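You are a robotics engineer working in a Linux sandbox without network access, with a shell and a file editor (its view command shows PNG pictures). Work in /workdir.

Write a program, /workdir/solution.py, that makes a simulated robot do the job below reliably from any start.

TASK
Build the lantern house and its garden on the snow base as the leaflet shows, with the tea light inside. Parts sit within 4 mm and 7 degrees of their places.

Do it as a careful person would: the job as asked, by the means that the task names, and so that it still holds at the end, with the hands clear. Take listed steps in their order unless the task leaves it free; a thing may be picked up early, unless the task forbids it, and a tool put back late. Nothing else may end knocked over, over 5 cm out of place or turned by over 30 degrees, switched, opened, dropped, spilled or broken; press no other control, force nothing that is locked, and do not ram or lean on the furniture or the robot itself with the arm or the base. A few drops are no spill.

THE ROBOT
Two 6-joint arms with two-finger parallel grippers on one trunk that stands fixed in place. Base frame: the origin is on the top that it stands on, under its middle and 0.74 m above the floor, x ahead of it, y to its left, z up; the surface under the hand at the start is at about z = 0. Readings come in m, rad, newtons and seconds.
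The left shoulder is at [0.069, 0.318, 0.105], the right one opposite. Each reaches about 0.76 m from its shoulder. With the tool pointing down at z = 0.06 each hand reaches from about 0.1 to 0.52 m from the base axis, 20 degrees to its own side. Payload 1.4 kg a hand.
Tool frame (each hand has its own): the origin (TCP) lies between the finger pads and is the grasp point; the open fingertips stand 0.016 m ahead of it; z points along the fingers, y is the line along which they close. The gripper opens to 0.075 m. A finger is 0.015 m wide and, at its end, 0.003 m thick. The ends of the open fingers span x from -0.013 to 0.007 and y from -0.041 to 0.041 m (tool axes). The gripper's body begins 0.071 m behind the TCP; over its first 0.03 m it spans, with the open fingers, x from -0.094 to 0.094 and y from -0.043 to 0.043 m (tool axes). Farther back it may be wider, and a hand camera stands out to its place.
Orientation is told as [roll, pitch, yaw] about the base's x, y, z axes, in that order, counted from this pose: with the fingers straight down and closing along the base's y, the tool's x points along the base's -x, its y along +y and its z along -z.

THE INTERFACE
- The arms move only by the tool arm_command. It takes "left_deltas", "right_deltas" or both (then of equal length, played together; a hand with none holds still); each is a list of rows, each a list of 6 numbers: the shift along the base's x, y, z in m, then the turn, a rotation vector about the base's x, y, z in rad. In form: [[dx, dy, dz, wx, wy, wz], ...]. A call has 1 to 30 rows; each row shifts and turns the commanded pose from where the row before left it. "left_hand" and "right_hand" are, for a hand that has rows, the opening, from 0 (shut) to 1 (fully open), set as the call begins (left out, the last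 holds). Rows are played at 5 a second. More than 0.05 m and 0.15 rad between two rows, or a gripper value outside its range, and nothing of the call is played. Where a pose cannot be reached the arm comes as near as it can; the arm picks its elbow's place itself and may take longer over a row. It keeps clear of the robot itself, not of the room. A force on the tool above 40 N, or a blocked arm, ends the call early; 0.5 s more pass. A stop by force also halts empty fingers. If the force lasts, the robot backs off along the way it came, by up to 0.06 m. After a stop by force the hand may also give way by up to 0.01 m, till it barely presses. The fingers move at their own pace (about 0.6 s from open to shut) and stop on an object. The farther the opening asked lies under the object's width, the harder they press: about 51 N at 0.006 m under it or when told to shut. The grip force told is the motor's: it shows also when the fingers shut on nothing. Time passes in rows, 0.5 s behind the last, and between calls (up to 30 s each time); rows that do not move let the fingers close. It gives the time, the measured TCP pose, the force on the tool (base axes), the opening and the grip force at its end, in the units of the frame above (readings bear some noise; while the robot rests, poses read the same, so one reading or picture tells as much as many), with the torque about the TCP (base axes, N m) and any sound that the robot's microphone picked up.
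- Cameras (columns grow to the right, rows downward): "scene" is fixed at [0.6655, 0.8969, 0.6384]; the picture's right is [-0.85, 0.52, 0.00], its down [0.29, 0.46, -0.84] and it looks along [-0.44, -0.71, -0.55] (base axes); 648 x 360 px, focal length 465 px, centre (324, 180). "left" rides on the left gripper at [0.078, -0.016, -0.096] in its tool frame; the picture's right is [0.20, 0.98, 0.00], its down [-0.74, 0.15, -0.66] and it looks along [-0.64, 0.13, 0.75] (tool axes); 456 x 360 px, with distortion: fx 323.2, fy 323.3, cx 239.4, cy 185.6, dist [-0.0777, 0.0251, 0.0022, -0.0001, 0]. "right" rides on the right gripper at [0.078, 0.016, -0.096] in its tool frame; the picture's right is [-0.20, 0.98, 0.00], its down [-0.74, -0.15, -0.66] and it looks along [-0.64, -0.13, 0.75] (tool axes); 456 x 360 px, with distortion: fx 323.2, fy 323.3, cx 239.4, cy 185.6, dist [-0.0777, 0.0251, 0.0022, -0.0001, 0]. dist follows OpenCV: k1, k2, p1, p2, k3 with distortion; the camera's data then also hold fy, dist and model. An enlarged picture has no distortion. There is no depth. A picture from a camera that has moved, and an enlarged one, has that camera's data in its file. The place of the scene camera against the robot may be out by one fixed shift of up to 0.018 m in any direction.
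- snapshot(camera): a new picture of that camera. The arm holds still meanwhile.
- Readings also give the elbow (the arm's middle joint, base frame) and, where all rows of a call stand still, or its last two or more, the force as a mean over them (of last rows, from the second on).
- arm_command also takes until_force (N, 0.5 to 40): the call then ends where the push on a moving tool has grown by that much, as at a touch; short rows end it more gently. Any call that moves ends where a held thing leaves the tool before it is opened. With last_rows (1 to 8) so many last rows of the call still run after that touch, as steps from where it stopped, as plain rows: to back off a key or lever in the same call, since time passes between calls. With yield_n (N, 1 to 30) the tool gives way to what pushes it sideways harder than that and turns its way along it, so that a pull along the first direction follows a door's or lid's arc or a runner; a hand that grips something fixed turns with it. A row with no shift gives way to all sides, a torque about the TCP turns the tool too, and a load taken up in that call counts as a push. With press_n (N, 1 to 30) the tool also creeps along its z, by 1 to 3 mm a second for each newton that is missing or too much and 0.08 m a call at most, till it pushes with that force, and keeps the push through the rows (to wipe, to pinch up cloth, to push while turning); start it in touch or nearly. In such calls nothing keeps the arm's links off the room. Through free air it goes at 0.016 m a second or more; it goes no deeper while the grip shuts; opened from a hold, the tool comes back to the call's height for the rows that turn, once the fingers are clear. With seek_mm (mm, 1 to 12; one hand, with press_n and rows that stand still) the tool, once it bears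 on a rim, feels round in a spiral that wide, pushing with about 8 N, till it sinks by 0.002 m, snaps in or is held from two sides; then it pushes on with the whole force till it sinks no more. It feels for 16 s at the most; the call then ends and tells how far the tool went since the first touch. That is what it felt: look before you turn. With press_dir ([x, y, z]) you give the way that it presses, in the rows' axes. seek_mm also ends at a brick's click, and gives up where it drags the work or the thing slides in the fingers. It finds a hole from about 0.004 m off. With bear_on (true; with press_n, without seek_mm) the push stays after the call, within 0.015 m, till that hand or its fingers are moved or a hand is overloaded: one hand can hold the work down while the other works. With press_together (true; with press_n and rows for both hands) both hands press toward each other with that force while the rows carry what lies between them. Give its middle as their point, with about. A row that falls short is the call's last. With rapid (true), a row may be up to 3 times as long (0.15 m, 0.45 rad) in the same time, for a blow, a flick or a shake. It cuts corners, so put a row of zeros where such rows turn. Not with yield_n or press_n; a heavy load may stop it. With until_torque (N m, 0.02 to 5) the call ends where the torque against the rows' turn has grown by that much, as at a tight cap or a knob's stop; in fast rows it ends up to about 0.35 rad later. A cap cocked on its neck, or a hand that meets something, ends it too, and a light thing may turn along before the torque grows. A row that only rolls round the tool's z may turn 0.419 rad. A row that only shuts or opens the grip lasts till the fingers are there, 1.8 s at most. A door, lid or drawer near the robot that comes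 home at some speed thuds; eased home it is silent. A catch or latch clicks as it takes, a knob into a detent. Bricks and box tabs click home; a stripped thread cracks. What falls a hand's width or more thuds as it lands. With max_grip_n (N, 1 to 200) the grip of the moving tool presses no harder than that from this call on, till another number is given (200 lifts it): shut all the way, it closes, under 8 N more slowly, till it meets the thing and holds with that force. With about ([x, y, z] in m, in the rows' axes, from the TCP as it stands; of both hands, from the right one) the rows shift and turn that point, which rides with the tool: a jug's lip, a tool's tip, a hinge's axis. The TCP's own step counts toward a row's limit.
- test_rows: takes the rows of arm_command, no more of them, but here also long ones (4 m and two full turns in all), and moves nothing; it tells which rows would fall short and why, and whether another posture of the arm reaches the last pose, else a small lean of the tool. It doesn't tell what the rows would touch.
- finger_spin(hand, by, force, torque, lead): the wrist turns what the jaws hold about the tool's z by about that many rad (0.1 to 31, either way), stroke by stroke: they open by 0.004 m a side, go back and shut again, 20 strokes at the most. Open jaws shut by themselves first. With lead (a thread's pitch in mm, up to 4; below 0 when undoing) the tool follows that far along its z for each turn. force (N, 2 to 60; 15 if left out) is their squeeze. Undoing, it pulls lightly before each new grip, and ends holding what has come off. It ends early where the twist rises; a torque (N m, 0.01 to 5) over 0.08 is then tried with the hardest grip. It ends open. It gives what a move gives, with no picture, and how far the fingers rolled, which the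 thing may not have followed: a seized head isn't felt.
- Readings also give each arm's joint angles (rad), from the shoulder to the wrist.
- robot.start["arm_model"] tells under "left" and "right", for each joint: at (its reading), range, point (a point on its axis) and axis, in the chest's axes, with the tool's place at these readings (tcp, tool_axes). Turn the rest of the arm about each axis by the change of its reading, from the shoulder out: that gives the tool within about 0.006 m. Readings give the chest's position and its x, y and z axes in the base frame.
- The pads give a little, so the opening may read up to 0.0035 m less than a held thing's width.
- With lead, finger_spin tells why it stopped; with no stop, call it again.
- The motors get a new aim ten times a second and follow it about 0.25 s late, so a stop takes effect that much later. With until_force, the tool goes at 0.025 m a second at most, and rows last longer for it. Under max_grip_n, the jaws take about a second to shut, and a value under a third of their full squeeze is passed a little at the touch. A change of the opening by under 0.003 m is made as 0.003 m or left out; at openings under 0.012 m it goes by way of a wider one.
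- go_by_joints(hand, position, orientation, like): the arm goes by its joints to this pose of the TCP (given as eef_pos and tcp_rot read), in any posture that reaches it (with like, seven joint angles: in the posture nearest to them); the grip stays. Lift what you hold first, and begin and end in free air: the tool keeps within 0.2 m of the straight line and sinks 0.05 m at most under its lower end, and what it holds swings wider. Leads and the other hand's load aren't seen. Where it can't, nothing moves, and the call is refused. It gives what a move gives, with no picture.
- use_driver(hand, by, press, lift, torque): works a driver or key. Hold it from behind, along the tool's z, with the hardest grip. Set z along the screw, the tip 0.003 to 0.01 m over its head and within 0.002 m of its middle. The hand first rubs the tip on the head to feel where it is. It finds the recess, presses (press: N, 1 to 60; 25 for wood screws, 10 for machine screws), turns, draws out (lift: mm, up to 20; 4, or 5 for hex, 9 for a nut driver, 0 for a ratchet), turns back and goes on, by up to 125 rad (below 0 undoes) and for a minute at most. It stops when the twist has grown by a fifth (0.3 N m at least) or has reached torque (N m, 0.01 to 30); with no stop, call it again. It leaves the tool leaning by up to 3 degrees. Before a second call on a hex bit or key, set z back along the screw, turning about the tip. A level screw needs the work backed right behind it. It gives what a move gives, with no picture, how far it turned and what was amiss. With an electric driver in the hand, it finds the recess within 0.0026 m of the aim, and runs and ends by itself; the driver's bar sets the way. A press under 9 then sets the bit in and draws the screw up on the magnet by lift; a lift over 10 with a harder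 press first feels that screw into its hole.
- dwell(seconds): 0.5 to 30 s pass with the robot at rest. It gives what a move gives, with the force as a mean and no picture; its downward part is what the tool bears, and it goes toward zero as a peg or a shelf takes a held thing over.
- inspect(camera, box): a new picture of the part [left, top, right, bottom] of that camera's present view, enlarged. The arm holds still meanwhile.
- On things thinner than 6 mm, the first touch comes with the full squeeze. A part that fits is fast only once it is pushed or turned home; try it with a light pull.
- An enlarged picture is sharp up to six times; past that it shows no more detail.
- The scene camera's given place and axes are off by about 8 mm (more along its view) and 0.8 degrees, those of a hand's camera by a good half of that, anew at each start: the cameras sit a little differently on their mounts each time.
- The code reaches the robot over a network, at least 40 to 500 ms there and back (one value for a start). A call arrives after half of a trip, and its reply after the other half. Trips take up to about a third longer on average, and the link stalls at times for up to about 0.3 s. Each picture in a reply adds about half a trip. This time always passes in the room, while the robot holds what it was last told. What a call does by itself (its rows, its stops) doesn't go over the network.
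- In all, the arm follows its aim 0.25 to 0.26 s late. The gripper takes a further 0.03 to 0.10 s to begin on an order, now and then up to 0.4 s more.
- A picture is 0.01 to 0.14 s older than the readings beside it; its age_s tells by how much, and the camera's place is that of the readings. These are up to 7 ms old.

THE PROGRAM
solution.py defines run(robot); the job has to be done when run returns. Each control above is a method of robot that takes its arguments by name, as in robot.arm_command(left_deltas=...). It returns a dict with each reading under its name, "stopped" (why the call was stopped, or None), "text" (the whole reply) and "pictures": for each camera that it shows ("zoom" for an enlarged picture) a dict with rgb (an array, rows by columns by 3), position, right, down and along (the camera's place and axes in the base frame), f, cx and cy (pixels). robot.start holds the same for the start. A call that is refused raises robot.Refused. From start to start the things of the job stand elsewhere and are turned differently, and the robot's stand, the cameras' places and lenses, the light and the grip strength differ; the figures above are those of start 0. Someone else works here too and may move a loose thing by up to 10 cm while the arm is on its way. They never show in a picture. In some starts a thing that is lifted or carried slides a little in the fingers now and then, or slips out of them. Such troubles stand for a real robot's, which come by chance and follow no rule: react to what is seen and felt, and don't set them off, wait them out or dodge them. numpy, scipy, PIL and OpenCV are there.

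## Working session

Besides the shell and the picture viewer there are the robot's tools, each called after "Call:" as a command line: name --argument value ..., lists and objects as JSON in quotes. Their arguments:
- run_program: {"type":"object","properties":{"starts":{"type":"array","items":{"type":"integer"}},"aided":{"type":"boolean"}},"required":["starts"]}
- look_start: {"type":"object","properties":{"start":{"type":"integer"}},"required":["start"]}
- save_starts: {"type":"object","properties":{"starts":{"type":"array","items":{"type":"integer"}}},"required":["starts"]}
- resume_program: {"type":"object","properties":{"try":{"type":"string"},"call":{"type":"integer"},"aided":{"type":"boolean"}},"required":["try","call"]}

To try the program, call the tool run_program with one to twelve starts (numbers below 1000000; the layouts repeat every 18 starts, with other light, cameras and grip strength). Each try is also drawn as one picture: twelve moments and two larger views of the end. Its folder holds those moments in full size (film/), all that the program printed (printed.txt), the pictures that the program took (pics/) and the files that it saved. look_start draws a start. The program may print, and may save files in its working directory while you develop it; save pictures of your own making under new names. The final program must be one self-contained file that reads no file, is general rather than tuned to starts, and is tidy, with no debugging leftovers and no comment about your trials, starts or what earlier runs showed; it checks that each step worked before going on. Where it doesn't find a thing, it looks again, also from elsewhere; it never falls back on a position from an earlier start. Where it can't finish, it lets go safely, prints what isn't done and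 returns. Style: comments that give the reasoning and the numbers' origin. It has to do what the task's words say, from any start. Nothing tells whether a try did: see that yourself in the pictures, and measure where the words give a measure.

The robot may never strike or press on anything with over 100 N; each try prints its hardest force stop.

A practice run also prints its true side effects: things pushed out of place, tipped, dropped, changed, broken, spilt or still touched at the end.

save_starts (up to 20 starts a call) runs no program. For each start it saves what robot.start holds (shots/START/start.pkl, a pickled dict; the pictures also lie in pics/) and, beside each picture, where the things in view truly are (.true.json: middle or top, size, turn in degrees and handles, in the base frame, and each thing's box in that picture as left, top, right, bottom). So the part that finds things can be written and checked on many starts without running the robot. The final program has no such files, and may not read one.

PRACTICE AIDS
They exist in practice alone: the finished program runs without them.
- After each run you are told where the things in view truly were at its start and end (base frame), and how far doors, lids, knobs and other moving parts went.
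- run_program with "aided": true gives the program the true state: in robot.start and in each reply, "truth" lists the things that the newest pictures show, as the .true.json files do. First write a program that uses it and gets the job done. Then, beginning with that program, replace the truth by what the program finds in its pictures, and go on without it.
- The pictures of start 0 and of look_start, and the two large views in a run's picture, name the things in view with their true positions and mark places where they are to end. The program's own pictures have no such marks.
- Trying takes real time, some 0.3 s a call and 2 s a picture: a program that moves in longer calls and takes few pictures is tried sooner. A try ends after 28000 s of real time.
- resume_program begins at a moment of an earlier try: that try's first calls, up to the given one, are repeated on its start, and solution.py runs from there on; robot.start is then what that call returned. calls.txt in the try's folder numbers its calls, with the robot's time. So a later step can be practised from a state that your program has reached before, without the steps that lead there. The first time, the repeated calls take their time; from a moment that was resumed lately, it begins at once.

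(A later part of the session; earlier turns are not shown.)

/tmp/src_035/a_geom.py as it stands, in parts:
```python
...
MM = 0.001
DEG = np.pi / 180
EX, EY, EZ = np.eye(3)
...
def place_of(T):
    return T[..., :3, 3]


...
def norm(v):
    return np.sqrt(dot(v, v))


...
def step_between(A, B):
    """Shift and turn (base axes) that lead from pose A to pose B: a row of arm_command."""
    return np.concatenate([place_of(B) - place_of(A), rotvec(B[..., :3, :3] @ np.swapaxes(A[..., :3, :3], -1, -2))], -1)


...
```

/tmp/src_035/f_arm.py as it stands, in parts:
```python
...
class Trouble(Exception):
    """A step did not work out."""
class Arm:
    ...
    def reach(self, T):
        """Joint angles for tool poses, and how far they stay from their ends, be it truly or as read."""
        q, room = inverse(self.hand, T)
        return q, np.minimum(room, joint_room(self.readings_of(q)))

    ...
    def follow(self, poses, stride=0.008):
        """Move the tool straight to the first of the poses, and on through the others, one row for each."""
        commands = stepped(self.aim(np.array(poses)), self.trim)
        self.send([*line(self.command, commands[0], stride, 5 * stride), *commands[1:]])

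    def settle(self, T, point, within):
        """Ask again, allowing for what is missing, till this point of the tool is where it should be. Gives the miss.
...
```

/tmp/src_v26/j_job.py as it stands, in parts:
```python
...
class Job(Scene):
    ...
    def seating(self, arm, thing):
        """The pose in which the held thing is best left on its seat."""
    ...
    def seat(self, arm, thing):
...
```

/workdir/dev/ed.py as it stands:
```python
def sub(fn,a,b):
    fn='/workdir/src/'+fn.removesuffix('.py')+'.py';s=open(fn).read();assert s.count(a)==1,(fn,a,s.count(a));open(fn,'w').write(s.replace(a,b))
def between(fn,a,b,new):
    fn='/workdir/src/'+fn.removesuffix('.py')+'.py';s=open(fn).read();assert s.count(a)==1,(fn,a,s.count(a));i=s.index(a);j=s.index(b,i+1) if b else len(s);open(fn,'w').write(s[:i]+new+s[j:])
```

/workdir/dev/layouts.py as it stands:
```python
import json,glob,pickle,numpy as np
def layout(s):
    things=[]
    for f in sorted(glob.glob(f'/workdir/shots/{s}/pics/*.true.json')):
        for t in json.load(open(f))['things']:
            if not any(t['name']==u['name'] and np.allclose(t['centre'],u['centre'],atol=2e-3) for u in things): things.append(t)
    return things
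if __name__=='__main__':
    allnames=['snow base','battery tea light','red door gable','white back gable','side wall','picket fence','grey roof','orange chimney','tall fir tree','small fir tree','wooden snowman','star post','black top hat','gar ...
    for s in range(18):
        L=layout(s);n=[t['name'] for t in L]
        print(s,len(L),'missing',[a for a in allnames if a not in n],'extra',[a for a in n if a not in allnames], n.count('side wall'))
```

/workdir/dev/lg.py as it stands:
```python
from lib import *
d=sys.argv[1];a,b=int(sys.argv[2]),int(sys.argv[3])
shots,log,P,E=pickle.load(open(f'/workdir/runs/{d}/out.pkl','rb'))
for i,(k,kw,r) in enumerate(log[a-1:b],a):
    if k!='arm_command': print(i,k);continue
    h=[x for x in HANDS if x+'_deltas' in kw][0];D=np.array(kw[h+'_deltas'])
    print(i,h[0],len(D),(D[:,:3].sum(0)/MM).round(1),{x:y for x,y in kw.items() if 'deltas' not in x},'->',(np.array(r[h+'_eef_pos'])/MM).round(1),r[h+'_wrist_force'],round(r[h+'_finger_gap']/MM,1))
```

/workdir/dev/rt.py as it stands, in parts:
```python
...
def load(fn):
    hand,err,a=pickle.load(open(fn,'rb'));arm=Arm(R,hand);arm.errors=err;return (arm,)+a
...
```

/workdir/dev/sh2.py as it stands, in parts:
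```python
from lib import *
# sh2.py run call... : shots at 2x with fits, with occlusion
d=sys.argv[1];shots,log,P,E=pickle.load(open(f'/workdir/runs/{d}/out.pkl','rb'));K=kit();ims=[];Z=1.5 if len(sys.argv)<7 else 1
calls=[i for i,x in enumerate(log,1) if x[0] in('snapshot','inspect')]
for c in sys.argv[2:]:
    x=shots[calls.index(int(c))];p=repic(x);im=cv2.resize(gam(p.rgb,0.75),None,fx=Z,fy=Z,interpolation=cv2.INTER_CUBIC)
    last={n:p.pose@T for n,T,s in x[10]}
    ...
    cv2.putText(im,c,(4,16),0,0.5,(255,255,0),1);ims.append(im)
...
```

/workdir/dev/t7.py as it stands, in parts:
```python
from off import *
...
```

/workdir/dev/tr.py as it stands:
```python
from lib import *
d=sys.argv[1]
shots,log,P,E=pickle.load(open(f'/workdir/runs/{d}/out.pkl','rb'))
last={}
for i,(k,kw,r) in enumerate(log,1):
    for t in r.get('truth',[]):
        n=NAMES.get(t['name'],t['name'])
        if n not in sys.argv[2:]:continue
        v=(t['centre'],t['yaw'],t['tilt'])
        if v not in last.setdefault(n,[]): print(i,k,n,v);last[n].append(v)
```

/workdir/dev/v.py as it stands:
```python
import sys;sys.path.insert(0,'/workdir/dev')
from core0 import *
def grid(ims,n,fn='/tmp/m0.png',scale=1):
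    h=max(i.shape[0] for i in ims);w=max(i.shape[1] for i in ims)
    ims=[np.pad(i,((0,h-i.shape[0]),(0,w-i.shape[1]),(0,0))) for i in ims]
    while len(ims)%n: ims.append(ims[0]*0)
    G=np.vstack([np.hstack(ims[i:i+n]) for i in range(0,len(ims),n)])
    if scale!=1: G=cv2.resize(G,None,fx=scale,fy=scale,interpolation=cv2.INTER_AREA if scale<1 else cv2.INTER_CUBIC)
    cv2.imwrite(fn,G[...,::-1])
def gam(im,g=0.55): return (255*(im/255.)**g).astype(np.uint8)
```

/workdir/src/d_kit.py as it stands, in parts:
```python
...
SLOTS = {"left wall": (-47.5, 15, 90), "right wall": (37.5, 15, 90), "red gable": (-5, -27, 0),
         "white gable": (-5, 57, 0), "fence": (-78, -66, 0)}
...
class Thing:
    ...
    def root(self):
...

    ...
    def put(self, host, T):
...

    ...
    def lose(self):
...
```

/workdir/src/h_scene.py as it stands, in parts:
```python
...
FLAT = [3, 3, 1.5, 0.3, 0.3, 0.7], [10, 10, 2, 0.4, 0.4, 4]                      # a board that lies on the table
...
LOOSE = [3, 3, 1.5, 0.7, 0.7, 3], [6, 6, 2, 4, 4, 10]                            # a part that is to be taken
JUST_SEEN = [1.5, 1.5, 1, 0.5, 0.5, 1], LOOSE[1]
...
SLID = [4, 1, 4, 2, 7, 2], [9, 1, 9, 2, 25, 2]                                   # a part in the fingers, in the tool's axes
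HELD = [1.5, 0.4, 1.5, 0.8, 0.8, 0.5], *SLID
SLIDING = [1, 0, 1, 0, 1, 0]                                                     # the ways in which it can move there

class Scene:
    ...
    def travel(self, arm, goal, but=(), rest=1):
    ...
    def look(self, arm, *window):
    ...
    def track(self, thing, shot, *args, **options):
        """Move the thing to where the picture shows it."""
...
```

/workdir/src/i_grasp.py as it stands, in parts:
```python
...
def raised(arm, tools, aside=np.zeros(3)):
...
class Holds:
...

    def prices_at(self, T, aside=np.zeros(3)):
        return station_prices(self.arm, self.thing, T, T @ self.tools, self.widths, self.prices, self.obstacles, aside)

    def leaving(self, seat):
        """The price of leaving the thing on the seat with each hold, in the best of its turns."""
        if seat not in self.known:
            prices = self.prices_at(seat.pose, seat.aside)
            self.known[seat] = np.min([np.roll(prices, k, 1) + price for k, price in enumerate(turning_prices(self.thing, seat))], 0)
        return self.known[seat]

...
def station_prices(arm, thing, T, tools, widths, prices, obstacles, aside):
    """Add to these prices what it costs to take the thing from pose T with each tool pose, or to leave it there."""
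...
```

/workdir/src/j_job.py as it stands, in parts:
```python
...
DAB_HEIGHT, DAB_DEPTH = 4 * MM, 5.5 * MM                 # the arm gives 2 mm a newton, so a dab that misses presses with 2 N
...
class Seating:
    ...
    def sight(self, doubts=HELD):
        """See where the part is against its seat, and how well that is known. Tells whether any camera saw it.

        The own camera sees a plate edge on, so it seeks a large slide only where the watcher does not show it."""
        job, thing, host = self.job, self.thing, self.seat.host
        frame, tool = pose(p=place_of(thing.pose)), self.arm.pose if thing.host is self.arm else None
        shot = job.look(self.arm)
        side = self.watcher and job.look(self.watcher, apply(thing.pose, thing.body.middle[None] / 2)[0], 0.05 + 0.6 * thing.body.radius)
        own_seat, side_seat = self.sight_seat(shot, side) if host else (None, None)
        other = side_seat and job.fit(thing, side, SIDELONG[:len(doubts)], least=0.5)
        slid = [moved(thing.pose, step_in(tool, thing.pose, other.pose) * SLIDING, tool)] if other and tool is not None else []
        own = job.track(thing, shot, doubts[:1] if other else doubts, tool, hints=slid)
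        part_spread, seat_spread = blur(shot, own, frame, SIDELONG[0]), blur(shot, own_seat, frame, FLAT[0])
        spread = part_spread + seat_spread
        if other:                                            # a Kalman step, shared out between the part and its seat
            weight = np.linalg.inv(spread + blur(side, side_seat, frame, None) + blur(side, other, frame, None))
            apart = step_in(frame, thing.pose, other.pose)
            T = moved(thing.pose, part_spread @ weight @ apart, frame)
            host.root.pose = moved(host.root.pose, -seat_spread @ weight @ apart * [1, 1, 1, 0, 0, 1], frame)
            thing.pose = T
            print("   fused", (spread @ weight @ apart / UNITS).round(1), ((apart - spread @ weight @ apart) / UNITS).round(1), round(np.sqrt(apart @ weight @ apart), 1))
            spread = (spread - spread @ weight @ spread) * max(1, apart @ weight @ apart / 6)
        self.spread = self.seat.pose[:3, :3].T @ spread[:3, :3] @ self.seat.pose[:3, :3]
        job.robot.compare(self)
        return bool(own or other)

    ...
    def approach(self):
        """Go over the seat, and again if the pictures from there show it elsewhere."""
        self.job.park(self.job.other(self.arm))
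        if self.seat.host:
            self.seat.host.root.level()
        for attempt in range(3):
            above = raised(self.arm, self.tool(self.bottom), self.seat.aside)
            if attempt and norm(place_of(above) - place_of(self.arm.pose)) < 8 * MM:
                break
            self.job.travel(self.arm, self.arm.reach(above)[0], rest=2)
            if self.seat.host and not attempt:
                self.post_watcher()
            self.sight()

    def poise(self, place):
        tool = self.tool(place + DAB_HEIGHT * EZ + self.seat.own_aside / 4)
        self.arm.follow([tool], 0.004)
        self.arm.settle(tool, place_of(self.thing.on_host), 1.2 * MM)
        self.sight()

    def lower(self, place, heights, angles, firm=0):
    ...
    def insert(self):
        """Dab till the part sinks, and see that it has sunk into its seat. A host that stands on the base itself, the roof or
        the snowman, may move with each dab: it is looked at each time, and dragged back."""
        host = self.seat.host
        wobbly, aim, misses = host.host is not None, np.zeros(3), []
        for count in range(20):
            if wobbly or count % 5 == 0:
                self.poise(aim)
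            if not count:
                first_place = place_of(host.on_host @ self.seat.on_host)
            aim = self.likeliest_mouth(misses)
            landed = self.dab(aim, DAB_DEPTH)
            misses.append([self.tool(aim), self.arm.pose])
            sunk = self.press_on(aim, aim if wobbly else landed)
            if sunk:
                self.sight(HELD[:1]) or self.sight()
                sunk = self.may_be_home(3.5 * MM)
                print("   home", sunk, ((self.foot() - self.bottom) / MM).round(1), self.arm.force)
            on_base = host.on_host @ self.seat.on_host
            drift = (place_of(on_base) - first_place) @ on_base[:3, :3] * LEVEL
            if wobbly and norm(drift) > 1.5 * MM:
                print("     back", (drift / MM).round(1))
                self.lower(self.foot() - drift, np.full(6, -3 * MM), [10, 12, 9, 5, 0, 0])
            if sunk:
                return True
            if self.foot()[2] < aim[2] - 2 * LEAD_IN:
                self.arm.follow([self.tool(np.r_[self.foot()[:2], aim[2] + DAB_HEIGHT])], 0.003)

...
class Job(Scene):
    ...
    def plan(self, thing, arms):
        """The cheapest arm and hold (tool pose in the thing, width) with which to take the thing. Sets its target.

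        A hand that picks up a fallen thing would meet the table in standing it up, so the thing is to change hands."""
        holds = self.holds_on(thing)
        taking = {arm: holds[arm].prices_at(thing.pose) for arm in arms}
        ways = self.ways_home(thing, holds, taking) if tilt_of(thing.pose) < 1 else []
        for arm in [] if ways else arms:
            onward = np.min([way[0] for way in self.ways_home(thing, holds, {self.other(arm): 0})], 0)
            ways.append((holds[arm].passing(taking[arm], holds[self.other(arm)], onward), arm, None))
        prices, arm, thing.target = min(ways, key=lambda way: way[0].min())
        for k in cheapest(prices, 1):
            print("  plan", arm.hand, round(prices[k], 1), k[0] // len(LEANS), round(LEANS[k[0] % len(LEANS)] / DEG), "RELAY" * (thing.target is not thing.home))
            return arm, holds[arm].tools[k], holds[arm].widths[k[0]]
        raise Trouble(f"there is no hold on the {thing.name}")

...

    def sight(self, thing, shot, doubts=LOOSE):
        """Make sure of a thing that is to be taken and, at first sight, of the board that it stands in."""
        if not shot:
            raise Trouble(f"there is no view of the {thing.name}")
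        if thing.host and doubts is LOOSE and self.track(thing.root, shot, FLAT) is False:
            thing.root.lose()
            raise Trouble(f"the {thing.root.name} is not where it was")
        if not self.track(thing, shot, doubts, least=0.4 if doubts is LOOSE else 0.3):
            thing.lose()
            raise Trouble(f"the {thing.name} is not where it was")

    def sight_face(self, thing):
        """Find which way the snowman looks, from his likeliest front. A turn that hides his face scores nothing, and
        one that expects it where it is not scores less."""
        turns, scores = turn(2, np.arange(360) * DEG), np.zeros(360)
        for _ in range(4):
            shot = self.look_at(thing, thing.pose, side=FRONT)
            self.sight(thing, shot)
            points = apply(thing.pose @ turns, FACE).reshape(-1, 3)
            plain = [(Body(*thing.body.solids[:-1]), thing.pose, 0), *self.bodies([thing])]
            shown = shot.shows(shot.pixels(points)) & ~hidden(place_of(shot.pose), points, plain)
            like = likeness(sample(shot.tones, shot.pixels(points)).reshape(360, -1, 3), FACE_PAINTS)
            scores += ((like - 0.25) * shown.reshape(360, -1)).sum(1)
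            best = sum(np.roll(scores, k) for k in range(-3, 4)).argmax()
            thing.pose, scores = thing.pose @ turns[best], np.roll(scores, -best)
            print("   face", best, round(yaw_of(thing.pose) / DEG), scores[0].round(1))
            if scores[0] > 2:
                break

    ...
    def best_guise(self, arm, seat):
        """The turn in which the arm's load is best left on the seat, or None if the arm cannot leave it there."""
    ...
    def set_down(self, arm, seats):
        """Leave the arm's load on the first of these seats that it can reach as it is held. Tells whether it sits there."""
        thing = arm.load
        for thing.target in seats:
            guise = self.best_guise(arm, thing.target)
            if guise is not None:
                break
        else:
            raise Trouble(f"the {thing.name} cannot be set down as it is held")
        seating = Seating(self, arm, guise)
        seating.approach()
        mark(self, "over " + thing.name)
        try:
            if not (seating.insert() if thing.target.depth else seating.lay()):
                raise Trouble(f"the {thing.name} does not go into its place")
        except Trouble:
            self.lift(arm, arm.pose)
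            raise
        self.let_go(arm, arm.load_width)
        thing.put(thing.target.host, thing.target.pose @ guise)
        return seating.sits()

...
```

View /workdir/runs/036_start65/film.png

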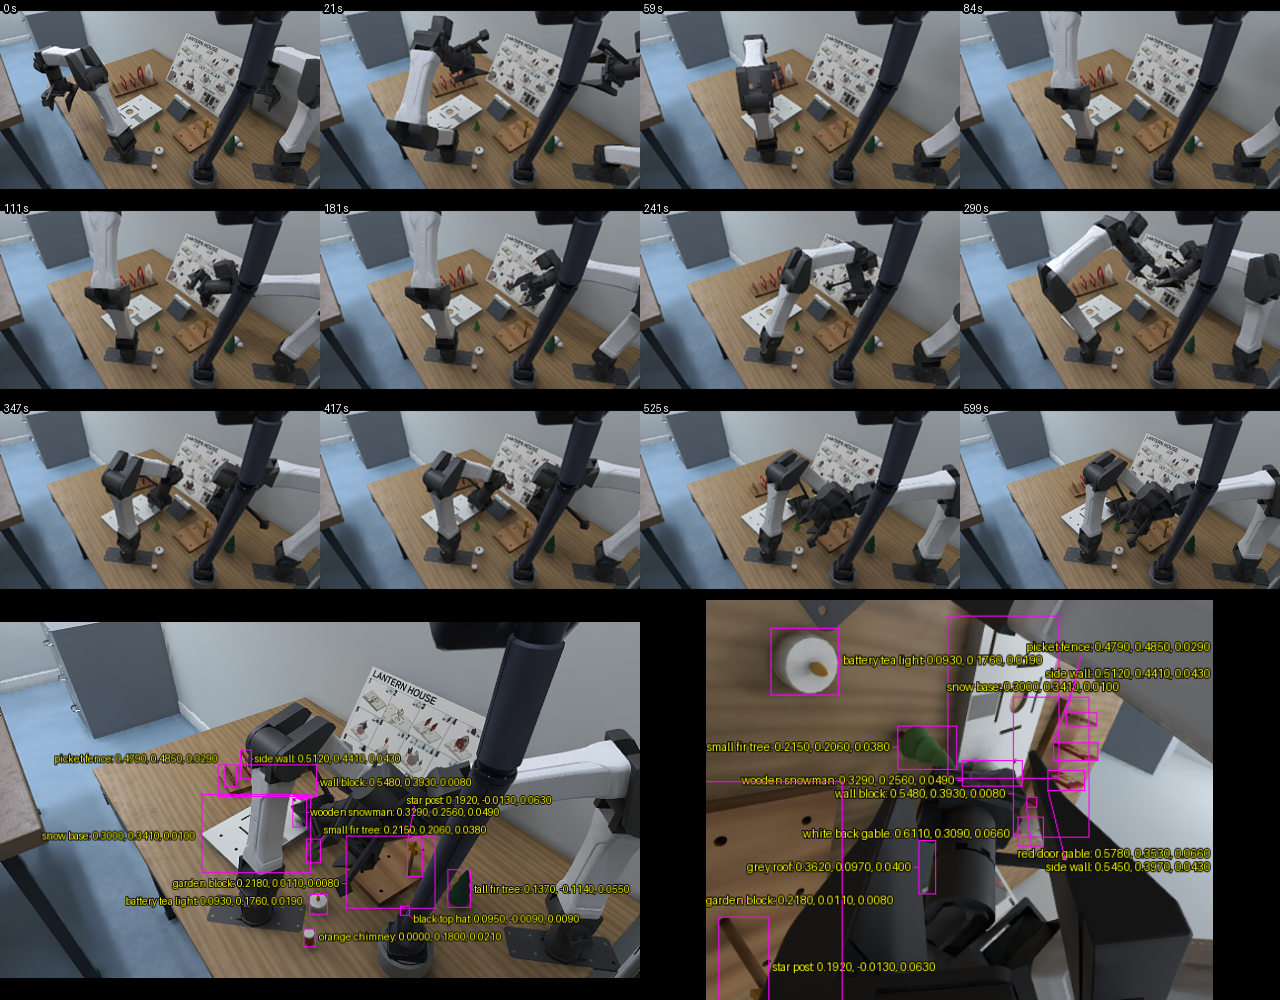

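```bash
cd /workdir/dev; export OMP_NUM_THREADS=1; python lg.py 036_start65 92 116 | cut -c1-130; python lg.py 035_start45 306 315 | cut -c1-150; python tr.py 035_start45 'tall tree'; python tr.py 036_start65 snowman | tail -22
```

```text
92 l 14 [  38.7  186.  -129.2] {} -> [348.3 250.4 101.3] [-0.4, -0.6, -0.1] 24.4
93 r 23 [-161.8  189.4 -530.9] {} -> [132.  -58.8 197.3] [0.3, 0.6, 0.1] 48.1
94 snapshot
95 inspect
96 l 4 [ -1.9  -1.  -13.8] {} -> [346.8 250.5  88.6] [0.0, -0.6, 0.6] 24.4
97 l 8 [-0. -0.  0.] {} -> [347.4 250.4  85.3] [0.2, -0.2, -0.5] 24.4
98 l 8 [-0.1 -0.3  1.3] {} -> [347.3 249.8  87.1] [0.6, -0.2, -0.5] 24.4
99 snapshot
100 inspect
101 l 16 [-4.   1.9 -9.3] {} -> [345.5 251.1  82.9] [0.6, -1.1, 2.2] 24.4
102 l 18 [ 0.5 -0.9 -0.2] {} -> [346.  250.6  82.9] [-0.4, -0.5, 1.1] 24.4
103 l 18 [ 0.1 -1.1 -0. ] {} -> [346.8 250.1  82.7] [-2.8, 0.9, 1.2] 24.4
104 l 18 [-0.7 -0.7  0. ] {} -> [345.4 248.8  82.7] [-0.1, 0.7, 1.3] 24.4
105 l 18 [ 1.4  0.1 -0. ] {} -> [346.4 248.9  82.8] [0.0, 0.0, 2.1] 24.4
106 l 3 [ 3.8 -0.4  9.5] {} -> [347.8 248.7  89.1] [-0.4, -0.8, 0.2] 24.4
107 l 8 [ 0. -0.  0.] {} -> [347.7 248.3  86.7] [-0.6, -0.3, 0.2] 24.4
108 snapshot
109 inspect
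110 l 19 [-4.6  0.8 -9.6] {} -> [345.2 248.6  82.9] [-0.1, 0.3, 2.7] 24.4
111 l 18 [0.7 0.8 0. ] {} -> [346.6 249.5  82.6] [-0.1, 0.1, 1.6] 24.4
112 l 18 [-1.   0.6  0. ] {} -> [345.3 251.3  82.6] [-2.5, 0.3, 0.4] 24.4
113 l 19 [ 0.9 -2.3  0. ] {} -> [346.3 248.5  82.8] [0.9, -0.7, 1.5] 24.4
114 l 18 [0.3 2.3 0. ] {} -> [347.7 251.4  82.3] [0.9, -0.9, 1.3] 24.4
115 l 3 [ 3.8 -0.5  9.5] {} -> [348.8 252.   87.9] [-1.8, 0.5, 0.6] 24.4
116 l 8 [ 0. -0.  0.] {} -> [348.6 249.7  87.2] [-0.2, -0.6, -0.3] 24.4
306 r 1 [0. 0. 0.] {'right_hand': 0.7466666666666666} -> [ 314.9 -358.5  175.1] [-0.4, 0.5, -0.4] 56.2
307 r 20 [ 44.1 -45.3 -97.9] {} -> [ 358.2 -402.6   79. ] [-1.3, 0.2, -0.4] 56.2
308 snapshot
309 r 8 [ 12.5  19.7 -39.1] {} -> [ 370.4 -385.1   39.4] [-0.9, 0.9, -0.1] 56.2
310 r 8 [ 0.7  1.1 -2.1] {} -> [ 372.1 -382.8   36.7] [-0.4, 0.0, -0.1] 56.2
311 r 6 [0. 0. 0.] {'right_hand': 0.0, 'max_grip_n': 40} -> [ 372.2 -382.8   36.7] [0.1, -0.7, 0.3] 42.2
312 r 6 [ 0.3 -0.2 27.8] {} -> [ 371.5 -382.4   61. ] [0.1, 0.4, -2.4] 42.2
313 r 30 [ 36.3 217.5  98. ] {} -> [ 352.4 -370.8  204.6] [-0.2, -0.4, 0.3] 0.0
314 r 22 [-58.6  36.5 149.8] {} -> [ 295.5 -334.5  352.3] [0.2, 0.9, -0.3] 0.0
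315 snapshot
1 arm_command tall tree ([0.367, -0.378, 0.055], -175.0, 0)
311 arm_command tall tree ([0.364, -0.376, 0.055], -174.0, 5)
312 arm_command tall tree ([0.363, -0.375, 0.079], -174.0, 5)
313 arm_command tall tree ([0.243, -0.368, 0.016], -81.0, 100)
330 arm_command tall tree ([0.242, -0.367, 0.016], -85.0, 101)
331 arm_command tall tree ([0.243, -0.367, 0.04], -85.0, 101)
332 arm_command tall tree ([0.192, -0.215, 0.046], -110.0, 101)
334 arm_command tall tree ([0.19, -0.213, 0.019], -109.0, 100)
335 arm_command tall tree ([0.19, -0.214, 0.016], -108.0, 100)
337 arm_command tall tree ([0.194, -0.219, 0.016], -109.0, 99)
339 arm_command tall tree ([0.194, -0.219, 0.016], -108.0, 100)
351 arm_command tall tree ([0.194, -0.219, 0.016], -109.0, 100)
352 arm_command tall tree ([0.193, -0.217, 0.036], -110.0, 100)
353 arm_command tall tree ([0.327, 0.068, 0.097], -85.0, 2)
358 arm_command tall tree ([0.327, 0.065, 0.08], -86.0, 1)
359 arm_command tall tree ([0.326, 0.065, 0.078], -86.0, 1)
360 arm_command tall tree ([0.328, 0.064, 0.079], -86.0, 1)
363 arm_command tall tree ([0.327, 0.064, 0.074], -86.0, 1)
364 arm_command tall tree ([0.327, 0.064, 0.069], -86.0, 1)
365 arm_command tall tree ([0.328, 0.064, 0.065], -86.0, 1)
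370 arm_command tall tree ([0.328, 0.063, 0.065], -86.0, 0)
173 arm_command snowman ([0.343, 0.255, 0.054], -39.0, 32)
174 arm_command snowman ([0.343, 0.256, 0.063], -39.0, 33)
175 arm_command snowman ([0.333, 0.25, 0.053], -39.0, 34)
176 arm_command snowman ([0.333, 0.251, 0.053], -39.0, 36)
181 arm_command snowman ([0.332, 0.253, 0.064], -39.0, 38)
182 arm_command snowman ([0.335, 0.254, 0.053], -39.0, 38)
183 arm_command snowman ([0.335, 0.255, 0.051], -39.0, 39)
184 arm_command snowman ([0.334, 0.256, 0.051], -39.0, 40)
187 arm_command snowman ([0.333, 0.256, 0.063], -39.0, 41)
188 arm_command snowman ([0.332, 0.254, 0.053], -39.0, 41)
189 arm_command snowman ([0.332, 0.254, 0.05], -39.0, 41)
190 arm_command snowman ([0.331, 0.255, 0.05], -39.0, 42)
193 arm_command snowman ([0.33, 0.256, 0.063], -39.0, 43)
194 arm_command snowman ([0.335, 0.251, 0.065], -39.0, 43)
195 arm_command snowman ([0.335, 0.251, 0.064], -39.0, 43)
198 arm_command snowman ([0.334, 0.255, 0.054], -39.0, 43)
199 arm_command snowman ([0.332, 0.256, 0.05], -39.0, 43)
200 arm_command snowman ([0.332, 0.257, 0.049], -39.0, 43)
203 arm_command snowman ([0.331, 0.257, 0.063], -39.0, 44)
204 arm_command snowman ([0.331, 0.254, 0.054], -39.0, 44)
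205 arm_command snowman ([0.33, 0.254, 0.05], -39.0, 44)
206 arm_command snowman ([0.329, 0.256, 0.049], -39.0, 45)
```

```bash
cd /workdir/dev; export OMP_NUM_THREADS=1; python sh2.py 036_start65 99 100 108 109
```

```text
(no output)
```

View /tmp/m0.png

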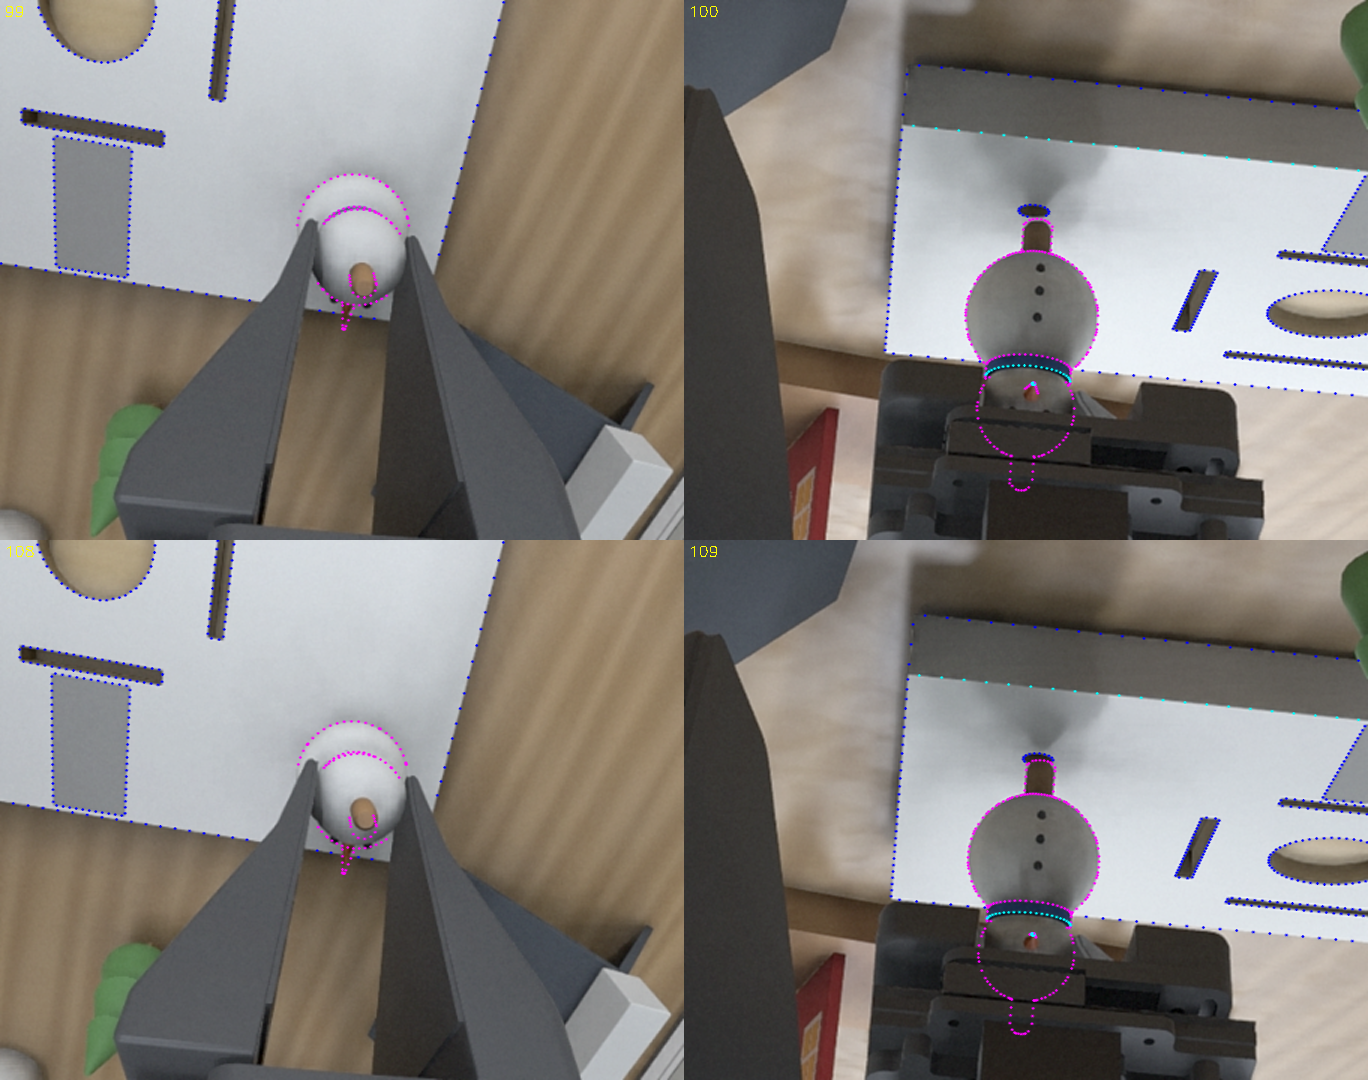

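```bash
cd /workdir/dev; export OMP_NUM_THREADS=1; python lg.py 036_start83 112 125 | cut -c1-130; python - <<E
from lib import *
for d,c in (('036_start83',(113,125)),('036_start55',(250,262)),('035_start45',(296,310))):
    shots,log,P,E=pickle.load(open(f'/workdir/runs/{d}/out.pkl','rb'));print([i for i,x in enumerate(log,1) if x[0] in('snapshot','inspect') and c[0]<=i<=c[1]])
E
```

```text
112 snapshot
113 r 25 [   1.5 -416.1  533.2] {} -> [ 292.9 -250.4  727.3] [0.0, 1.6, 0.6] 47.9
114 l 23 [ 223.6   80.9 -541.2] {} -> [522.9 381.  183.8] [-0.3, 0.2, 0.8] 38.3
115 snapshot
116 l 1 [0. 0. 0.] {'left_hand': 0.22666666666666668} -> [522.  381.4 183.1] [-0.4, 0.6, 0.8] 17.5
117 l 18 [ 33.4 -46.6 -50.8] {} -> [553.  336.6 132.2] [4.0, -0.8, 2.4] 17.5
118 snapshot
119 l 11 [ 19.3  16.5 -40.8] {} -> [573.9 351.3  93.9] [-1.5, -1.0, -0.7] 17.5
120 l 8 [ 0.9  0.9 -2.1] {} -> [575.4 352.4  84.4] [1.2, -0.6, 1.0] 17.5
121 l 8 [ 0.3 -0.2  2.5] {} -> [575.8 352.2  90.4] [-0.8, 0.0, -0.4] 17.5
122 l 8 [ 0.  -0.1 -1.7] {} -> [576.3 352.3  85.6] [0.7, 0.9, 0.3] 17.5
123 l 8 [-0.3 -0.1  1.6] {} -> [575.6 351.7  88.4] [1.1, -0.4, 1.1] 17.5
124 l 6 [0. 0. 0.] {'left_hand': 0.0, 'max_grip_n': 40} -> [575.7 351.   87.5] [-0.7, -0.6, -0.1] 4.0
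125 l 6 [ 0.   0.  27.8] {} -> [575.4 351.1 111.7] [-1.4, -0.1, -1.4] 4.0
[115, 118]
[252, 253, 257, 258, 262]
[298, 301, 303, 305, 308]
```

```bash
cd /workdir/dev; export OMP_NUM_THREADS=1; python sh2.py 036_start83 115 118; cp /tmp/m0.png /tmp/a.png; python sh2.py 036_start55 257 258; cp /tmp/m0.png /tmp/b.png; python sh2.py 035_start45 301 308; python -c "
import cv2,numpy as np
cv2.imwrite('/tmp/m0.png',np.vstack([cv2.imread(f) for f in ('/tmp/a.png','/tmp/b.png','/tmp/m0.png')]))"
```

```text
(no output)
```

View /tmp/m0.png

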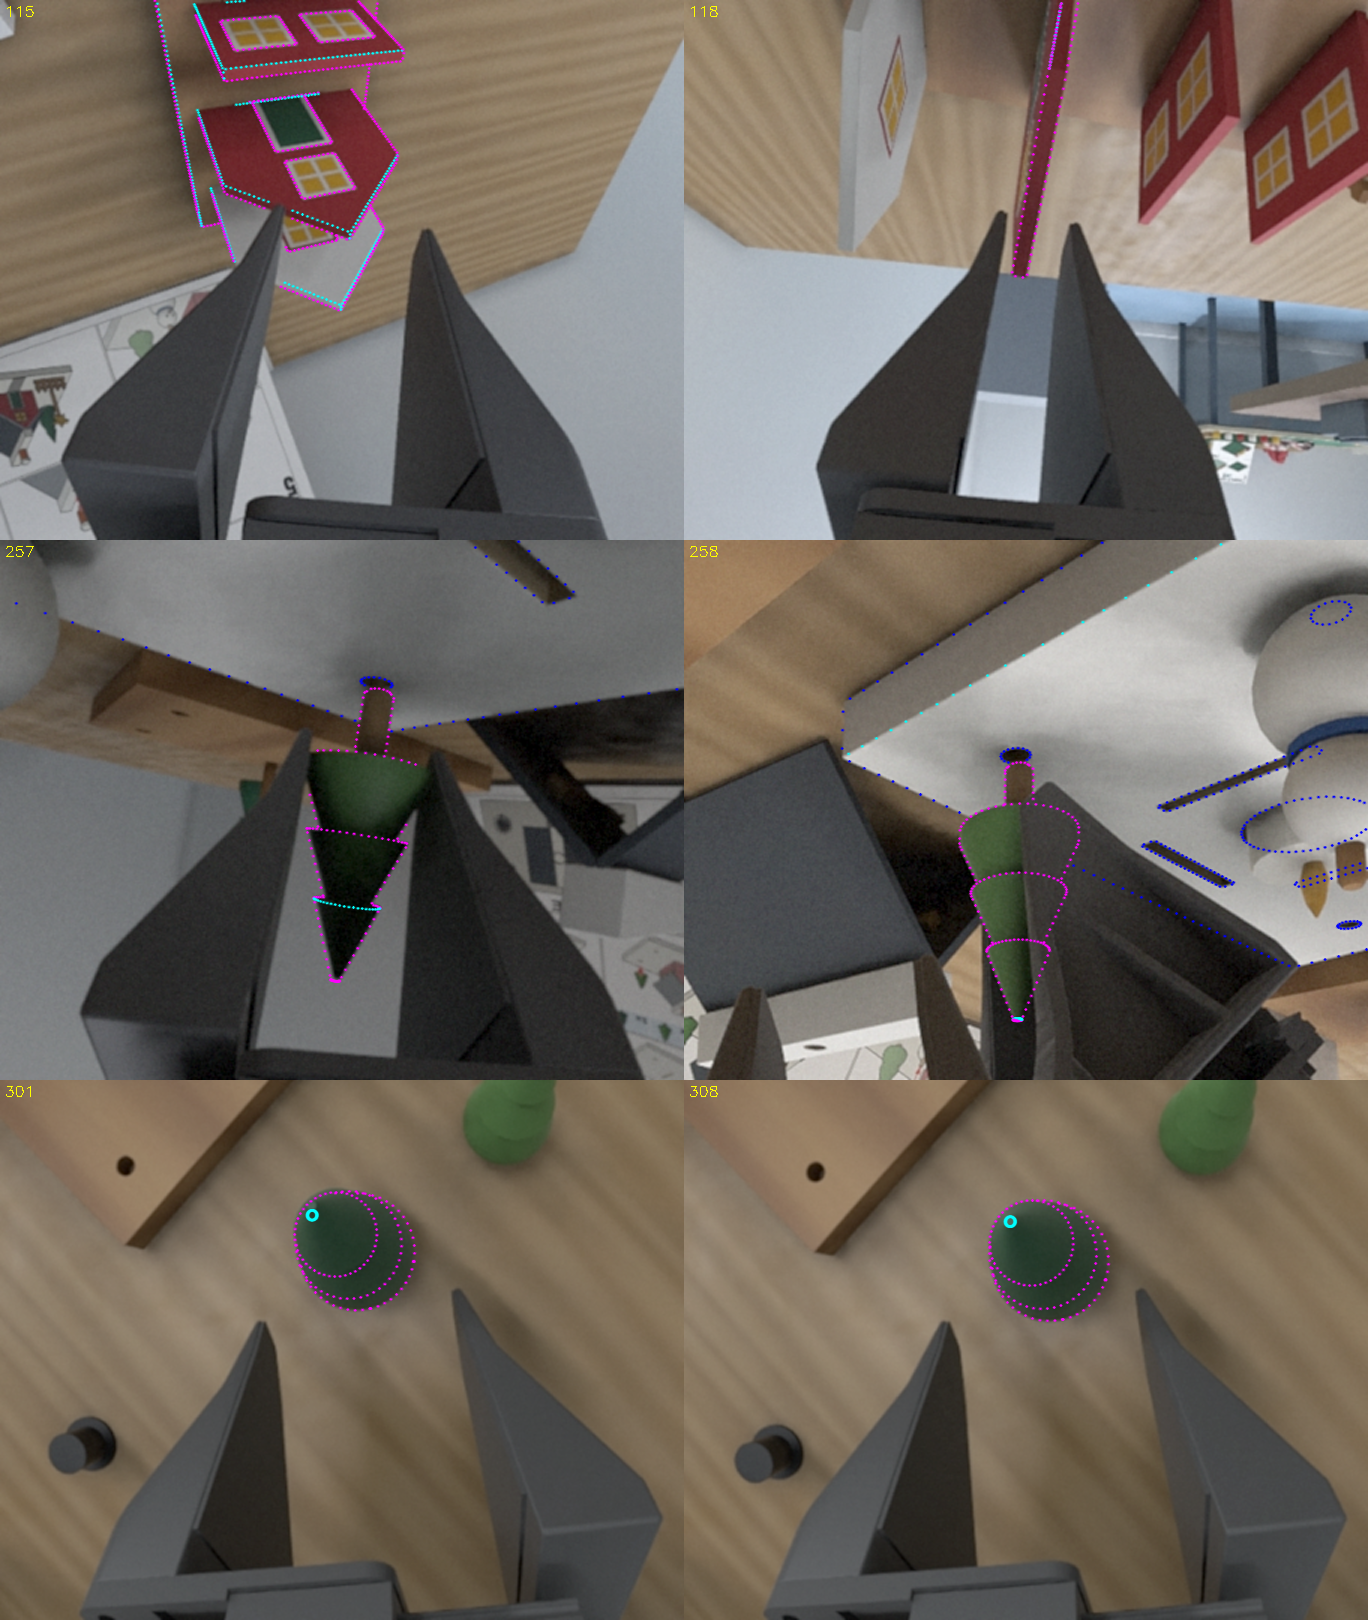

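```bash
cd /workdir/dev; python - <<'E'
from ed import *
between('j_job','    def sight(self, thing, shot, doubts=LOOSE):','    def sight_face','''    def sight(self, thing, shot, doubts=LOOSE):
        """Make sure of a thing that is to be taken. Seen edge on, a plate is placed better by the board that it stands in."""
        if not shot:
            raise Trouble(f"there is no view of the {thing.name}")
        board = thing.host and self.track(thing.root, shot, FLAT)
        if board is False and doubts is LOOSE:
            thing.root.lose()
            raise Trouble(f"the {thing.root.name} is not where it was")
        if not self.track(thing, shot, doubts[:1] if board and doubts is JUST_SEEN else doubts, least=0.4 if doubts is LOOSE else 0.25):
            thing.lose()
            raise Trouble(f"the {thing.name} is not where it was")

''')
sub('i_grasp','''    def prices_at(self, T, aside=np.zeros(3)):
        return station_prices(self.arm, self.thing, T, T @ self.tools, self.widths, self.prices, self.obstacles, aside)
''','''    def taking(self):
        """The price of taking the thing with each hold. A poor hold matters less here than in leaving it."""
        T = self.thing.pose
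        return station_prices(self.arm, self.thing, T, T @ self.tools, self.widths, 0.5 * self.prices, self.obstacles, np.zeros(3))
''')
sub('i_grasp','''            prices = self.prices_at(seat.pose, seat.aside)
''','''            T = seat.pose
            prices = station_prices(self.arm, self.thing, T, T @ self.tools, self.widths, 1.5 * self.prices, self.obstacles, seat.aside)
''')
sub('j_job','holds[arm].prices_at(thing.pose)','holds[arm].taking()')
sub('h_scene','''SLIDING = [1, 0, 1, 0, 1, 0] ''','''DABBED = [1.5, 0.4, 1.5, 0.8, 3, 0.5], *SLID                                     # a round part swivels when it is pushed
SLIDING = [1, 0, 1, 0, 1, 0] ''')
sub('j_job','''        own = job.track(thing, shot, doubts[:1] if other else doubts, tool, hints=slid)
''','''        own = job.track(thing, shot, doubts[:1] if other and thing.name in SLOTS else doubts, tool, hints=slid)
''')
sub('j_job','''    def poise(self, place):
        tool = self.tool(place + DAB_HEIGHT * EZ + self.seat.own_aside / 4)
        self.arm.follow([tool], 0.004)
        self.arm.settle(tool, place_of(self.thing.on_host), 1.2 * MM)
        self.sight()
''','''    def poise(self, place, doubts=HELD):
        """Hold the part just over this place and look. If it has slid far in the fingers, the way has to be planned anew."""
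        tool = self.tool(place + DAB_HEIGHT * EZ + self.seat.own_aside / 4)
        self.arm.follow([tool], 0.004)
        self.arm.settle(tool, place_of(self.thing.on_host), 1.2 * MM)
        self.sight(doubts)
        step = step_between(tool, self.tool(place + DAB_HEIGHT * EZ))
        if norm(step[:3]) > 0.015 or norm(step[3:]) > 12 * DEG:
            raise Trouble(f"the {self.thing.name} has slid in the fingers")
''')
sub('j_job','''            if wobbly or count % 5 == 0:
                self.poise(aim)
''','''            if wobbly or count % 3 == 0:
                self.poise(aim, DABBED if count and self.thing.name not in SLOTS else HELD)
''')
sub('j_job','''            if attempt and norm(place_of(above) - place_of(self.arm.pose)) < 8 * MM:
                break
            self.job.travel(self.arm, self.arm.reach(above)[0], rest=2)
''','''            if attempt and (norm(step_between(above, self.arm.pose).reshape(2, 3)) < [8 * MM, 8 * DEG]).all():
                break
            if attempt:
                self.guise = self.job.best_guise(self.arm, self.seat)
                if self.guise is None:
                    raise Trouble(f"the {self.thing.name} has slid in the fingers")
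                above = raised(self.arm, self.tool(self.bottom), self.seat.aside)
            self.job.travel(self.arm, self.arm.reach(above)[0], rest=2)
''')
E
grep -n "prices_at" *.py ../src/*.py | cut -c1-120
```

```text
t12.py:10:        H=Holds(a,t,sc.obstacles(a,[t]));pk=H.prices_at(t.pose).min(1);pl=H.leaving(t.home).min(1)
t8.py:11:            H=Holds(a,t);ob=sc.obstacles(a,[t]);pk=H.prices_at(t.pose,ob);pl=H.prices_at(t.goal,ob)
x13.py:3:H=Holds(a,f,obs);T=f.home.pose;P=H.prices_at(T)
x14.py:17:    H=Holds(a,t,sc.obstacles(a,[t],alone=True));p=H.prices_at(t.pose);l=H.leaving(t.home)
x5.py:12:            if min(cl.values(),default=0)>-6: print(' guise',g,'grip',k//len(LEANS),'lean',round(LEANS[k%len(LE
x8.py:5:  tk=H.prices_at(f.pose);lv=H.leaving(f.home)
x8b.py:3:H={a:Holds(a,f,sc.obstacles(a,[f],alone=True)) for a in sc.arms};r=sc.arms[1];tk=H[r].prices_at(f.pose)
```

```bash
cd /workdir/dev; python - <<'E'
from ed import *
sub('j_job','thing.put(thing.target.host, thing.target.pose @ guise)','thing.put(thing.target.host, thing.target.pose @ seating.guise)')
E
cat mk.py lib.py | cut -c1-220; cat off.py | cut -c1-200; cat dry.py | cut -c1-200
```

```text
# restore a Job from a mark, with a robot that only follows commands
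from lib import *
exec(open('/workdir/dev/common.py').read())
class Dummy:
    n=0;truth={}
def at_mark(run,label):
    d=pickle.load(open(f'/workdir/runs/{run}/marks.pkl','rb'))[label]
    return restore(Job,Dummy(),d)
import sys,pickle,time,glob,os
for _f in sorted(glob.glob('/workdir/src/*.py')): exec(compile(open(_f).read(),_f,'exec'))
sys.path.insert(0,'/workdir/dev')
from v import grid,gam
from layouts import layout
np.set_printoptions(precision=4,suppress=True,linewidth=170)
cam_T=camera_pose
def overlay(pic,body,T,obs=(),s=2,g=0.7,im=None,col=(255,0,255)):
    if im is None: im=cv2.resize(gam(pic.rgb,g),None,fx=s,fy=s,interpolation=cv2.INTER_CUBIC)
    o=Outline(pic,body,T,obs,2);px,cr=o.pixels,o.creases
    for p,c in zip(px,cr): cv2.circle(im,tuple(np.round(((p+.5)*s-.5)*16).astype(int)),12,(0,255,255) if c else col,-1,cv2.LINE_AA,4)
    return im
NAMES={'snow base':'base','battery tea light':'tea light','red door gable':'red gable','white back gable':'white gable','picket fence':'fence','grey roof':'roof','orange chimney':'chimney','tall fir tree':'tall tree','sm
def true_poses(L):
    P={NAMES[t['name']]:standing(*t['centre'][:2],t['foot_top_z'][0],t['yaw']*DEG) for t in L if t['name'] in NAMES}
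    if 'rack' not in P: P['rack']=P['white gable']@spot(0,-105,-6.5)
    for n,y in RACK_SLOTS.items():
        if n not in P: P[n]=P['rack']@spot(0,y,6.5)
    if 'leaflet' not in P: P['leaflet']=standing(0.645,P['base'][1,3],0,-np.pi/2)
    return P
def repic(x):
    rgb,f,c,d,T,bl=x[:6];p=Picture(dict(rgb=rgb,f=f[0],fy=f[1],cx=c[0],cy=c[1],dist=d),pose(rot(rotvec(T[:3,:3])),T[:3,3]));p.blind=bl.astype(np.float32);return p
# rebuild a Scene from a saved survey
from lib import *
from fake import Fake
def rundir(n): return f'/workdir/runs/{"010" if n<9 else "011"}_start{n}'
def rebuild(n):
    shots,truth,B,L,E=pickle.load(open(rundir(n)+'/out.pkl','rb'))
    R=Fake(n);Shot.sight_fingers=lambda s:[];sc=Scene(R)
    for a,(e,m) in zip(sc.arms,E): a.errors,a.nominal_mount,a.doubt=e,m,0;a.reading=forward(a.hand,a.readings_of(sc.parking[a]))
    for x in shots:
        rgb,f,c,d,T,bl,hand,q,gap,reading=x;a=sc.arms[HANDS.index(hand)];C=reading@a.nominal_mount
        keep=a.reading;a.reading=reading
        s=Shot(a,dict(rgb=rgb,f=f[0],fy=f[1],cx=c[0],cy=c[1],dist=d,position=C[:3,3],right=C[:3,0],down=C[:3,1],along=C[:3,2]))
        if hasattr(sc,'robot_lumps'): s.robot_lumps=sc.robot_lumps()
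        a.reading=keep;sc.shots.append(s)
    sc.base.pose=B;sc.leaflet.pose=L
    P={}
    for t in truth:
        nm=NAMES.get(t['name'])
        if nm: P[nm]=t
    walls=sorted([t for t in truth if t['name']=='side wall'],key=lambda t:norm(np.array(t['centre'])-P['red gable']['centre']))
    P['right wall'],P['left wall']=walls[0],walls[-1]
    M=B@inv(standing(*P['base']['centre'][:2],0,P['base']['yaw']*DEG))
    return sc,{k:(apply(M,np.array([t['centre']]))[0],t['yaw']*DEG+yaw_of(M),t['tilt']) for k,t in P.items()}
def show(sc,ks,names=None,s=1.0,n=3):
    ims=[]
    for k in ks:
        im=cv2.resize(gam(sc.shots[k].rgb,0.8),None,fx=s,fy=s,interpolation=cv2.INTER_CUBIC)
        for t in sc.things.values():
            if t.found and (names is None or t.name in names): overlay(sc.shots[k],t.body,t.pose,s=s,im=im)
        ims.append(im)
    grid(ims,n)
if __name__=='__main__':
    sc,P=rebuild(int(sys.argv[1]));grid([cv2.resize(s.rgb.astype(np.uint8),(266,210),interpolation=cv2.INTER_AREA) for s in sc.shots],5)
def rebuild2(d,n):
    shots,log,P,E=pickle.load(open(f'/workdir/runs/{d}/out.pkl','rb'))
    R=Fake(n%18);Shot.sight_fingers=lambda s:[];sc=Job(R)
    for a,(e,m) in zip(sc.arms,E): a.errors,a.nominal_mount,a.doubt=e,m,0;a.reading=forward(a.hand,a.readings_of(sc.parking[a]))
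    for x in shots:
        rgb,f,c,d,T,bl,hand,q,gap,reading=x[:10];a=sc.arms[HANDS.index(hand)];C=reading@a.nominal_mount
        keep=a.reading;a.reading=reading;a.gap=gap
        s=Shot(a,dict(rgb=rgb,f=f[0],fy=f[1],cx=c[0],cy=c[1],dist=d,position=C[:3,3],right=C[:3,0],down=C[:3,1],along=C[:3,2]))
        fixed = [(MAST, np.eye(4))] + [(FOOT, foot_pose(hand)) for hand in HANDS]
        s.robot_lumps=[apply(T, lump) for body, T in fixed for lump in body.lumps]+a.lumps()+sc.other(a).lumps()
        a.reading=keep;sc.shots.append(s)
    for k,T in P.items(): sc.things[k].put(None,T)
    return sc
# whole motion logic on a kinematic stand-in with true poses
from t7 import *
import io,contextlib,re
mark=lambda sc,l: print('#',l) if l in sc.things else 0
import lib;lib.mark=mark
Fake.judge=lambda *a:0
def look(self,arm,*w): self.shots.append(type('S',(),dict(arm=arm))());return True
Scene.look=look;Job.sight=lambda s,t,shot,*a: shot or (_ for _ in ()).throw(Trouble('no view of '+t.name));Job.sight_face=lambda s,t:0
Seating.sight=lambda s,*a:True;Seating.may_be_home=lambda *a:True
def down(s): s.arm.follow([s.tool(s.bottom)]);return True
Seating.insert=Seating.lay=down;Arm.holds=lambda s,w:True
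_sg=Arm.set_gap
def sg(s,g,rows=2,**o): _sg(s,max(g,0.005),rows)
Arm.set_gap=sg
_r=lib.route;fails=[0,0]
def rt(*a):
    t=time.time();r=_r(*a);fails[r is None]+=1
    if r is None: print('noroute')
    if r is None or time.time()-t>1.5: pickle.dump((a[0].hand,a[0].errors,a[1:]),open(f'/tmp/noroute_{n}_{sum(fails)}.pkl','wb'))
    return r
lib.route=rt
for n in [int(x) for x in sys.argv[1:]] or range(18):
    sc=true_scene(n);sc.__class__=Job;sc.parts=[t for t in sc.things.values() if t.grips];sc.undone=list(sc.parts);Job.strays=lambda s:[];sc.robot=sc.arms[0].robot;t0=time.time();fails[:]=0,0
    for a in sc.arms: a.command=a.reading;sc.robot.T[a.hand]=a.reading
    for a in sc.arms: a.set_gap(0.075)
    for t in sc.things.values():
        if t.name in SLOTS and t.name!='star': t.put(sc.things['rack'],t.pose)
    f=io.StringIO()
    with contextlib.redirect_stdout(f):
        try: sc.build()
        except Trouble as e: print('TROUBLE',e)
    txt=f.getvalue();open(f'/tmp/dry_{n}.txt','w').write(txt);out=[]
    for sec in txt.split('# ')[1:]:
        name=sec.split('\n')[0];w=re.findall(r'watch (\d+) [\d.]+ ([\d.]+) ([\d.]+) \[(.*)\] (\S+)',sec);notes=[l for l in sec.split('\n') if 'trying' in l or 'TROUBLE' in l or l=='noroute']
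        if not w: notes.append('NOWATCH')
        notes+=[f'w {x[1]} d{x[2]} cos{x[4]}' for x in w if float(x[1])<0.6 or abs(float(x[4]))>0.7]
        if sec.count('sits')>1: notes.append(f'x{sec.count("sits")}')
        if notes: out.append(name+': '+', '.join(notes)+';')
    print(n,'rows',sc.robot.rows,fails,round(time.time()-t0),*out,flush=True)
```

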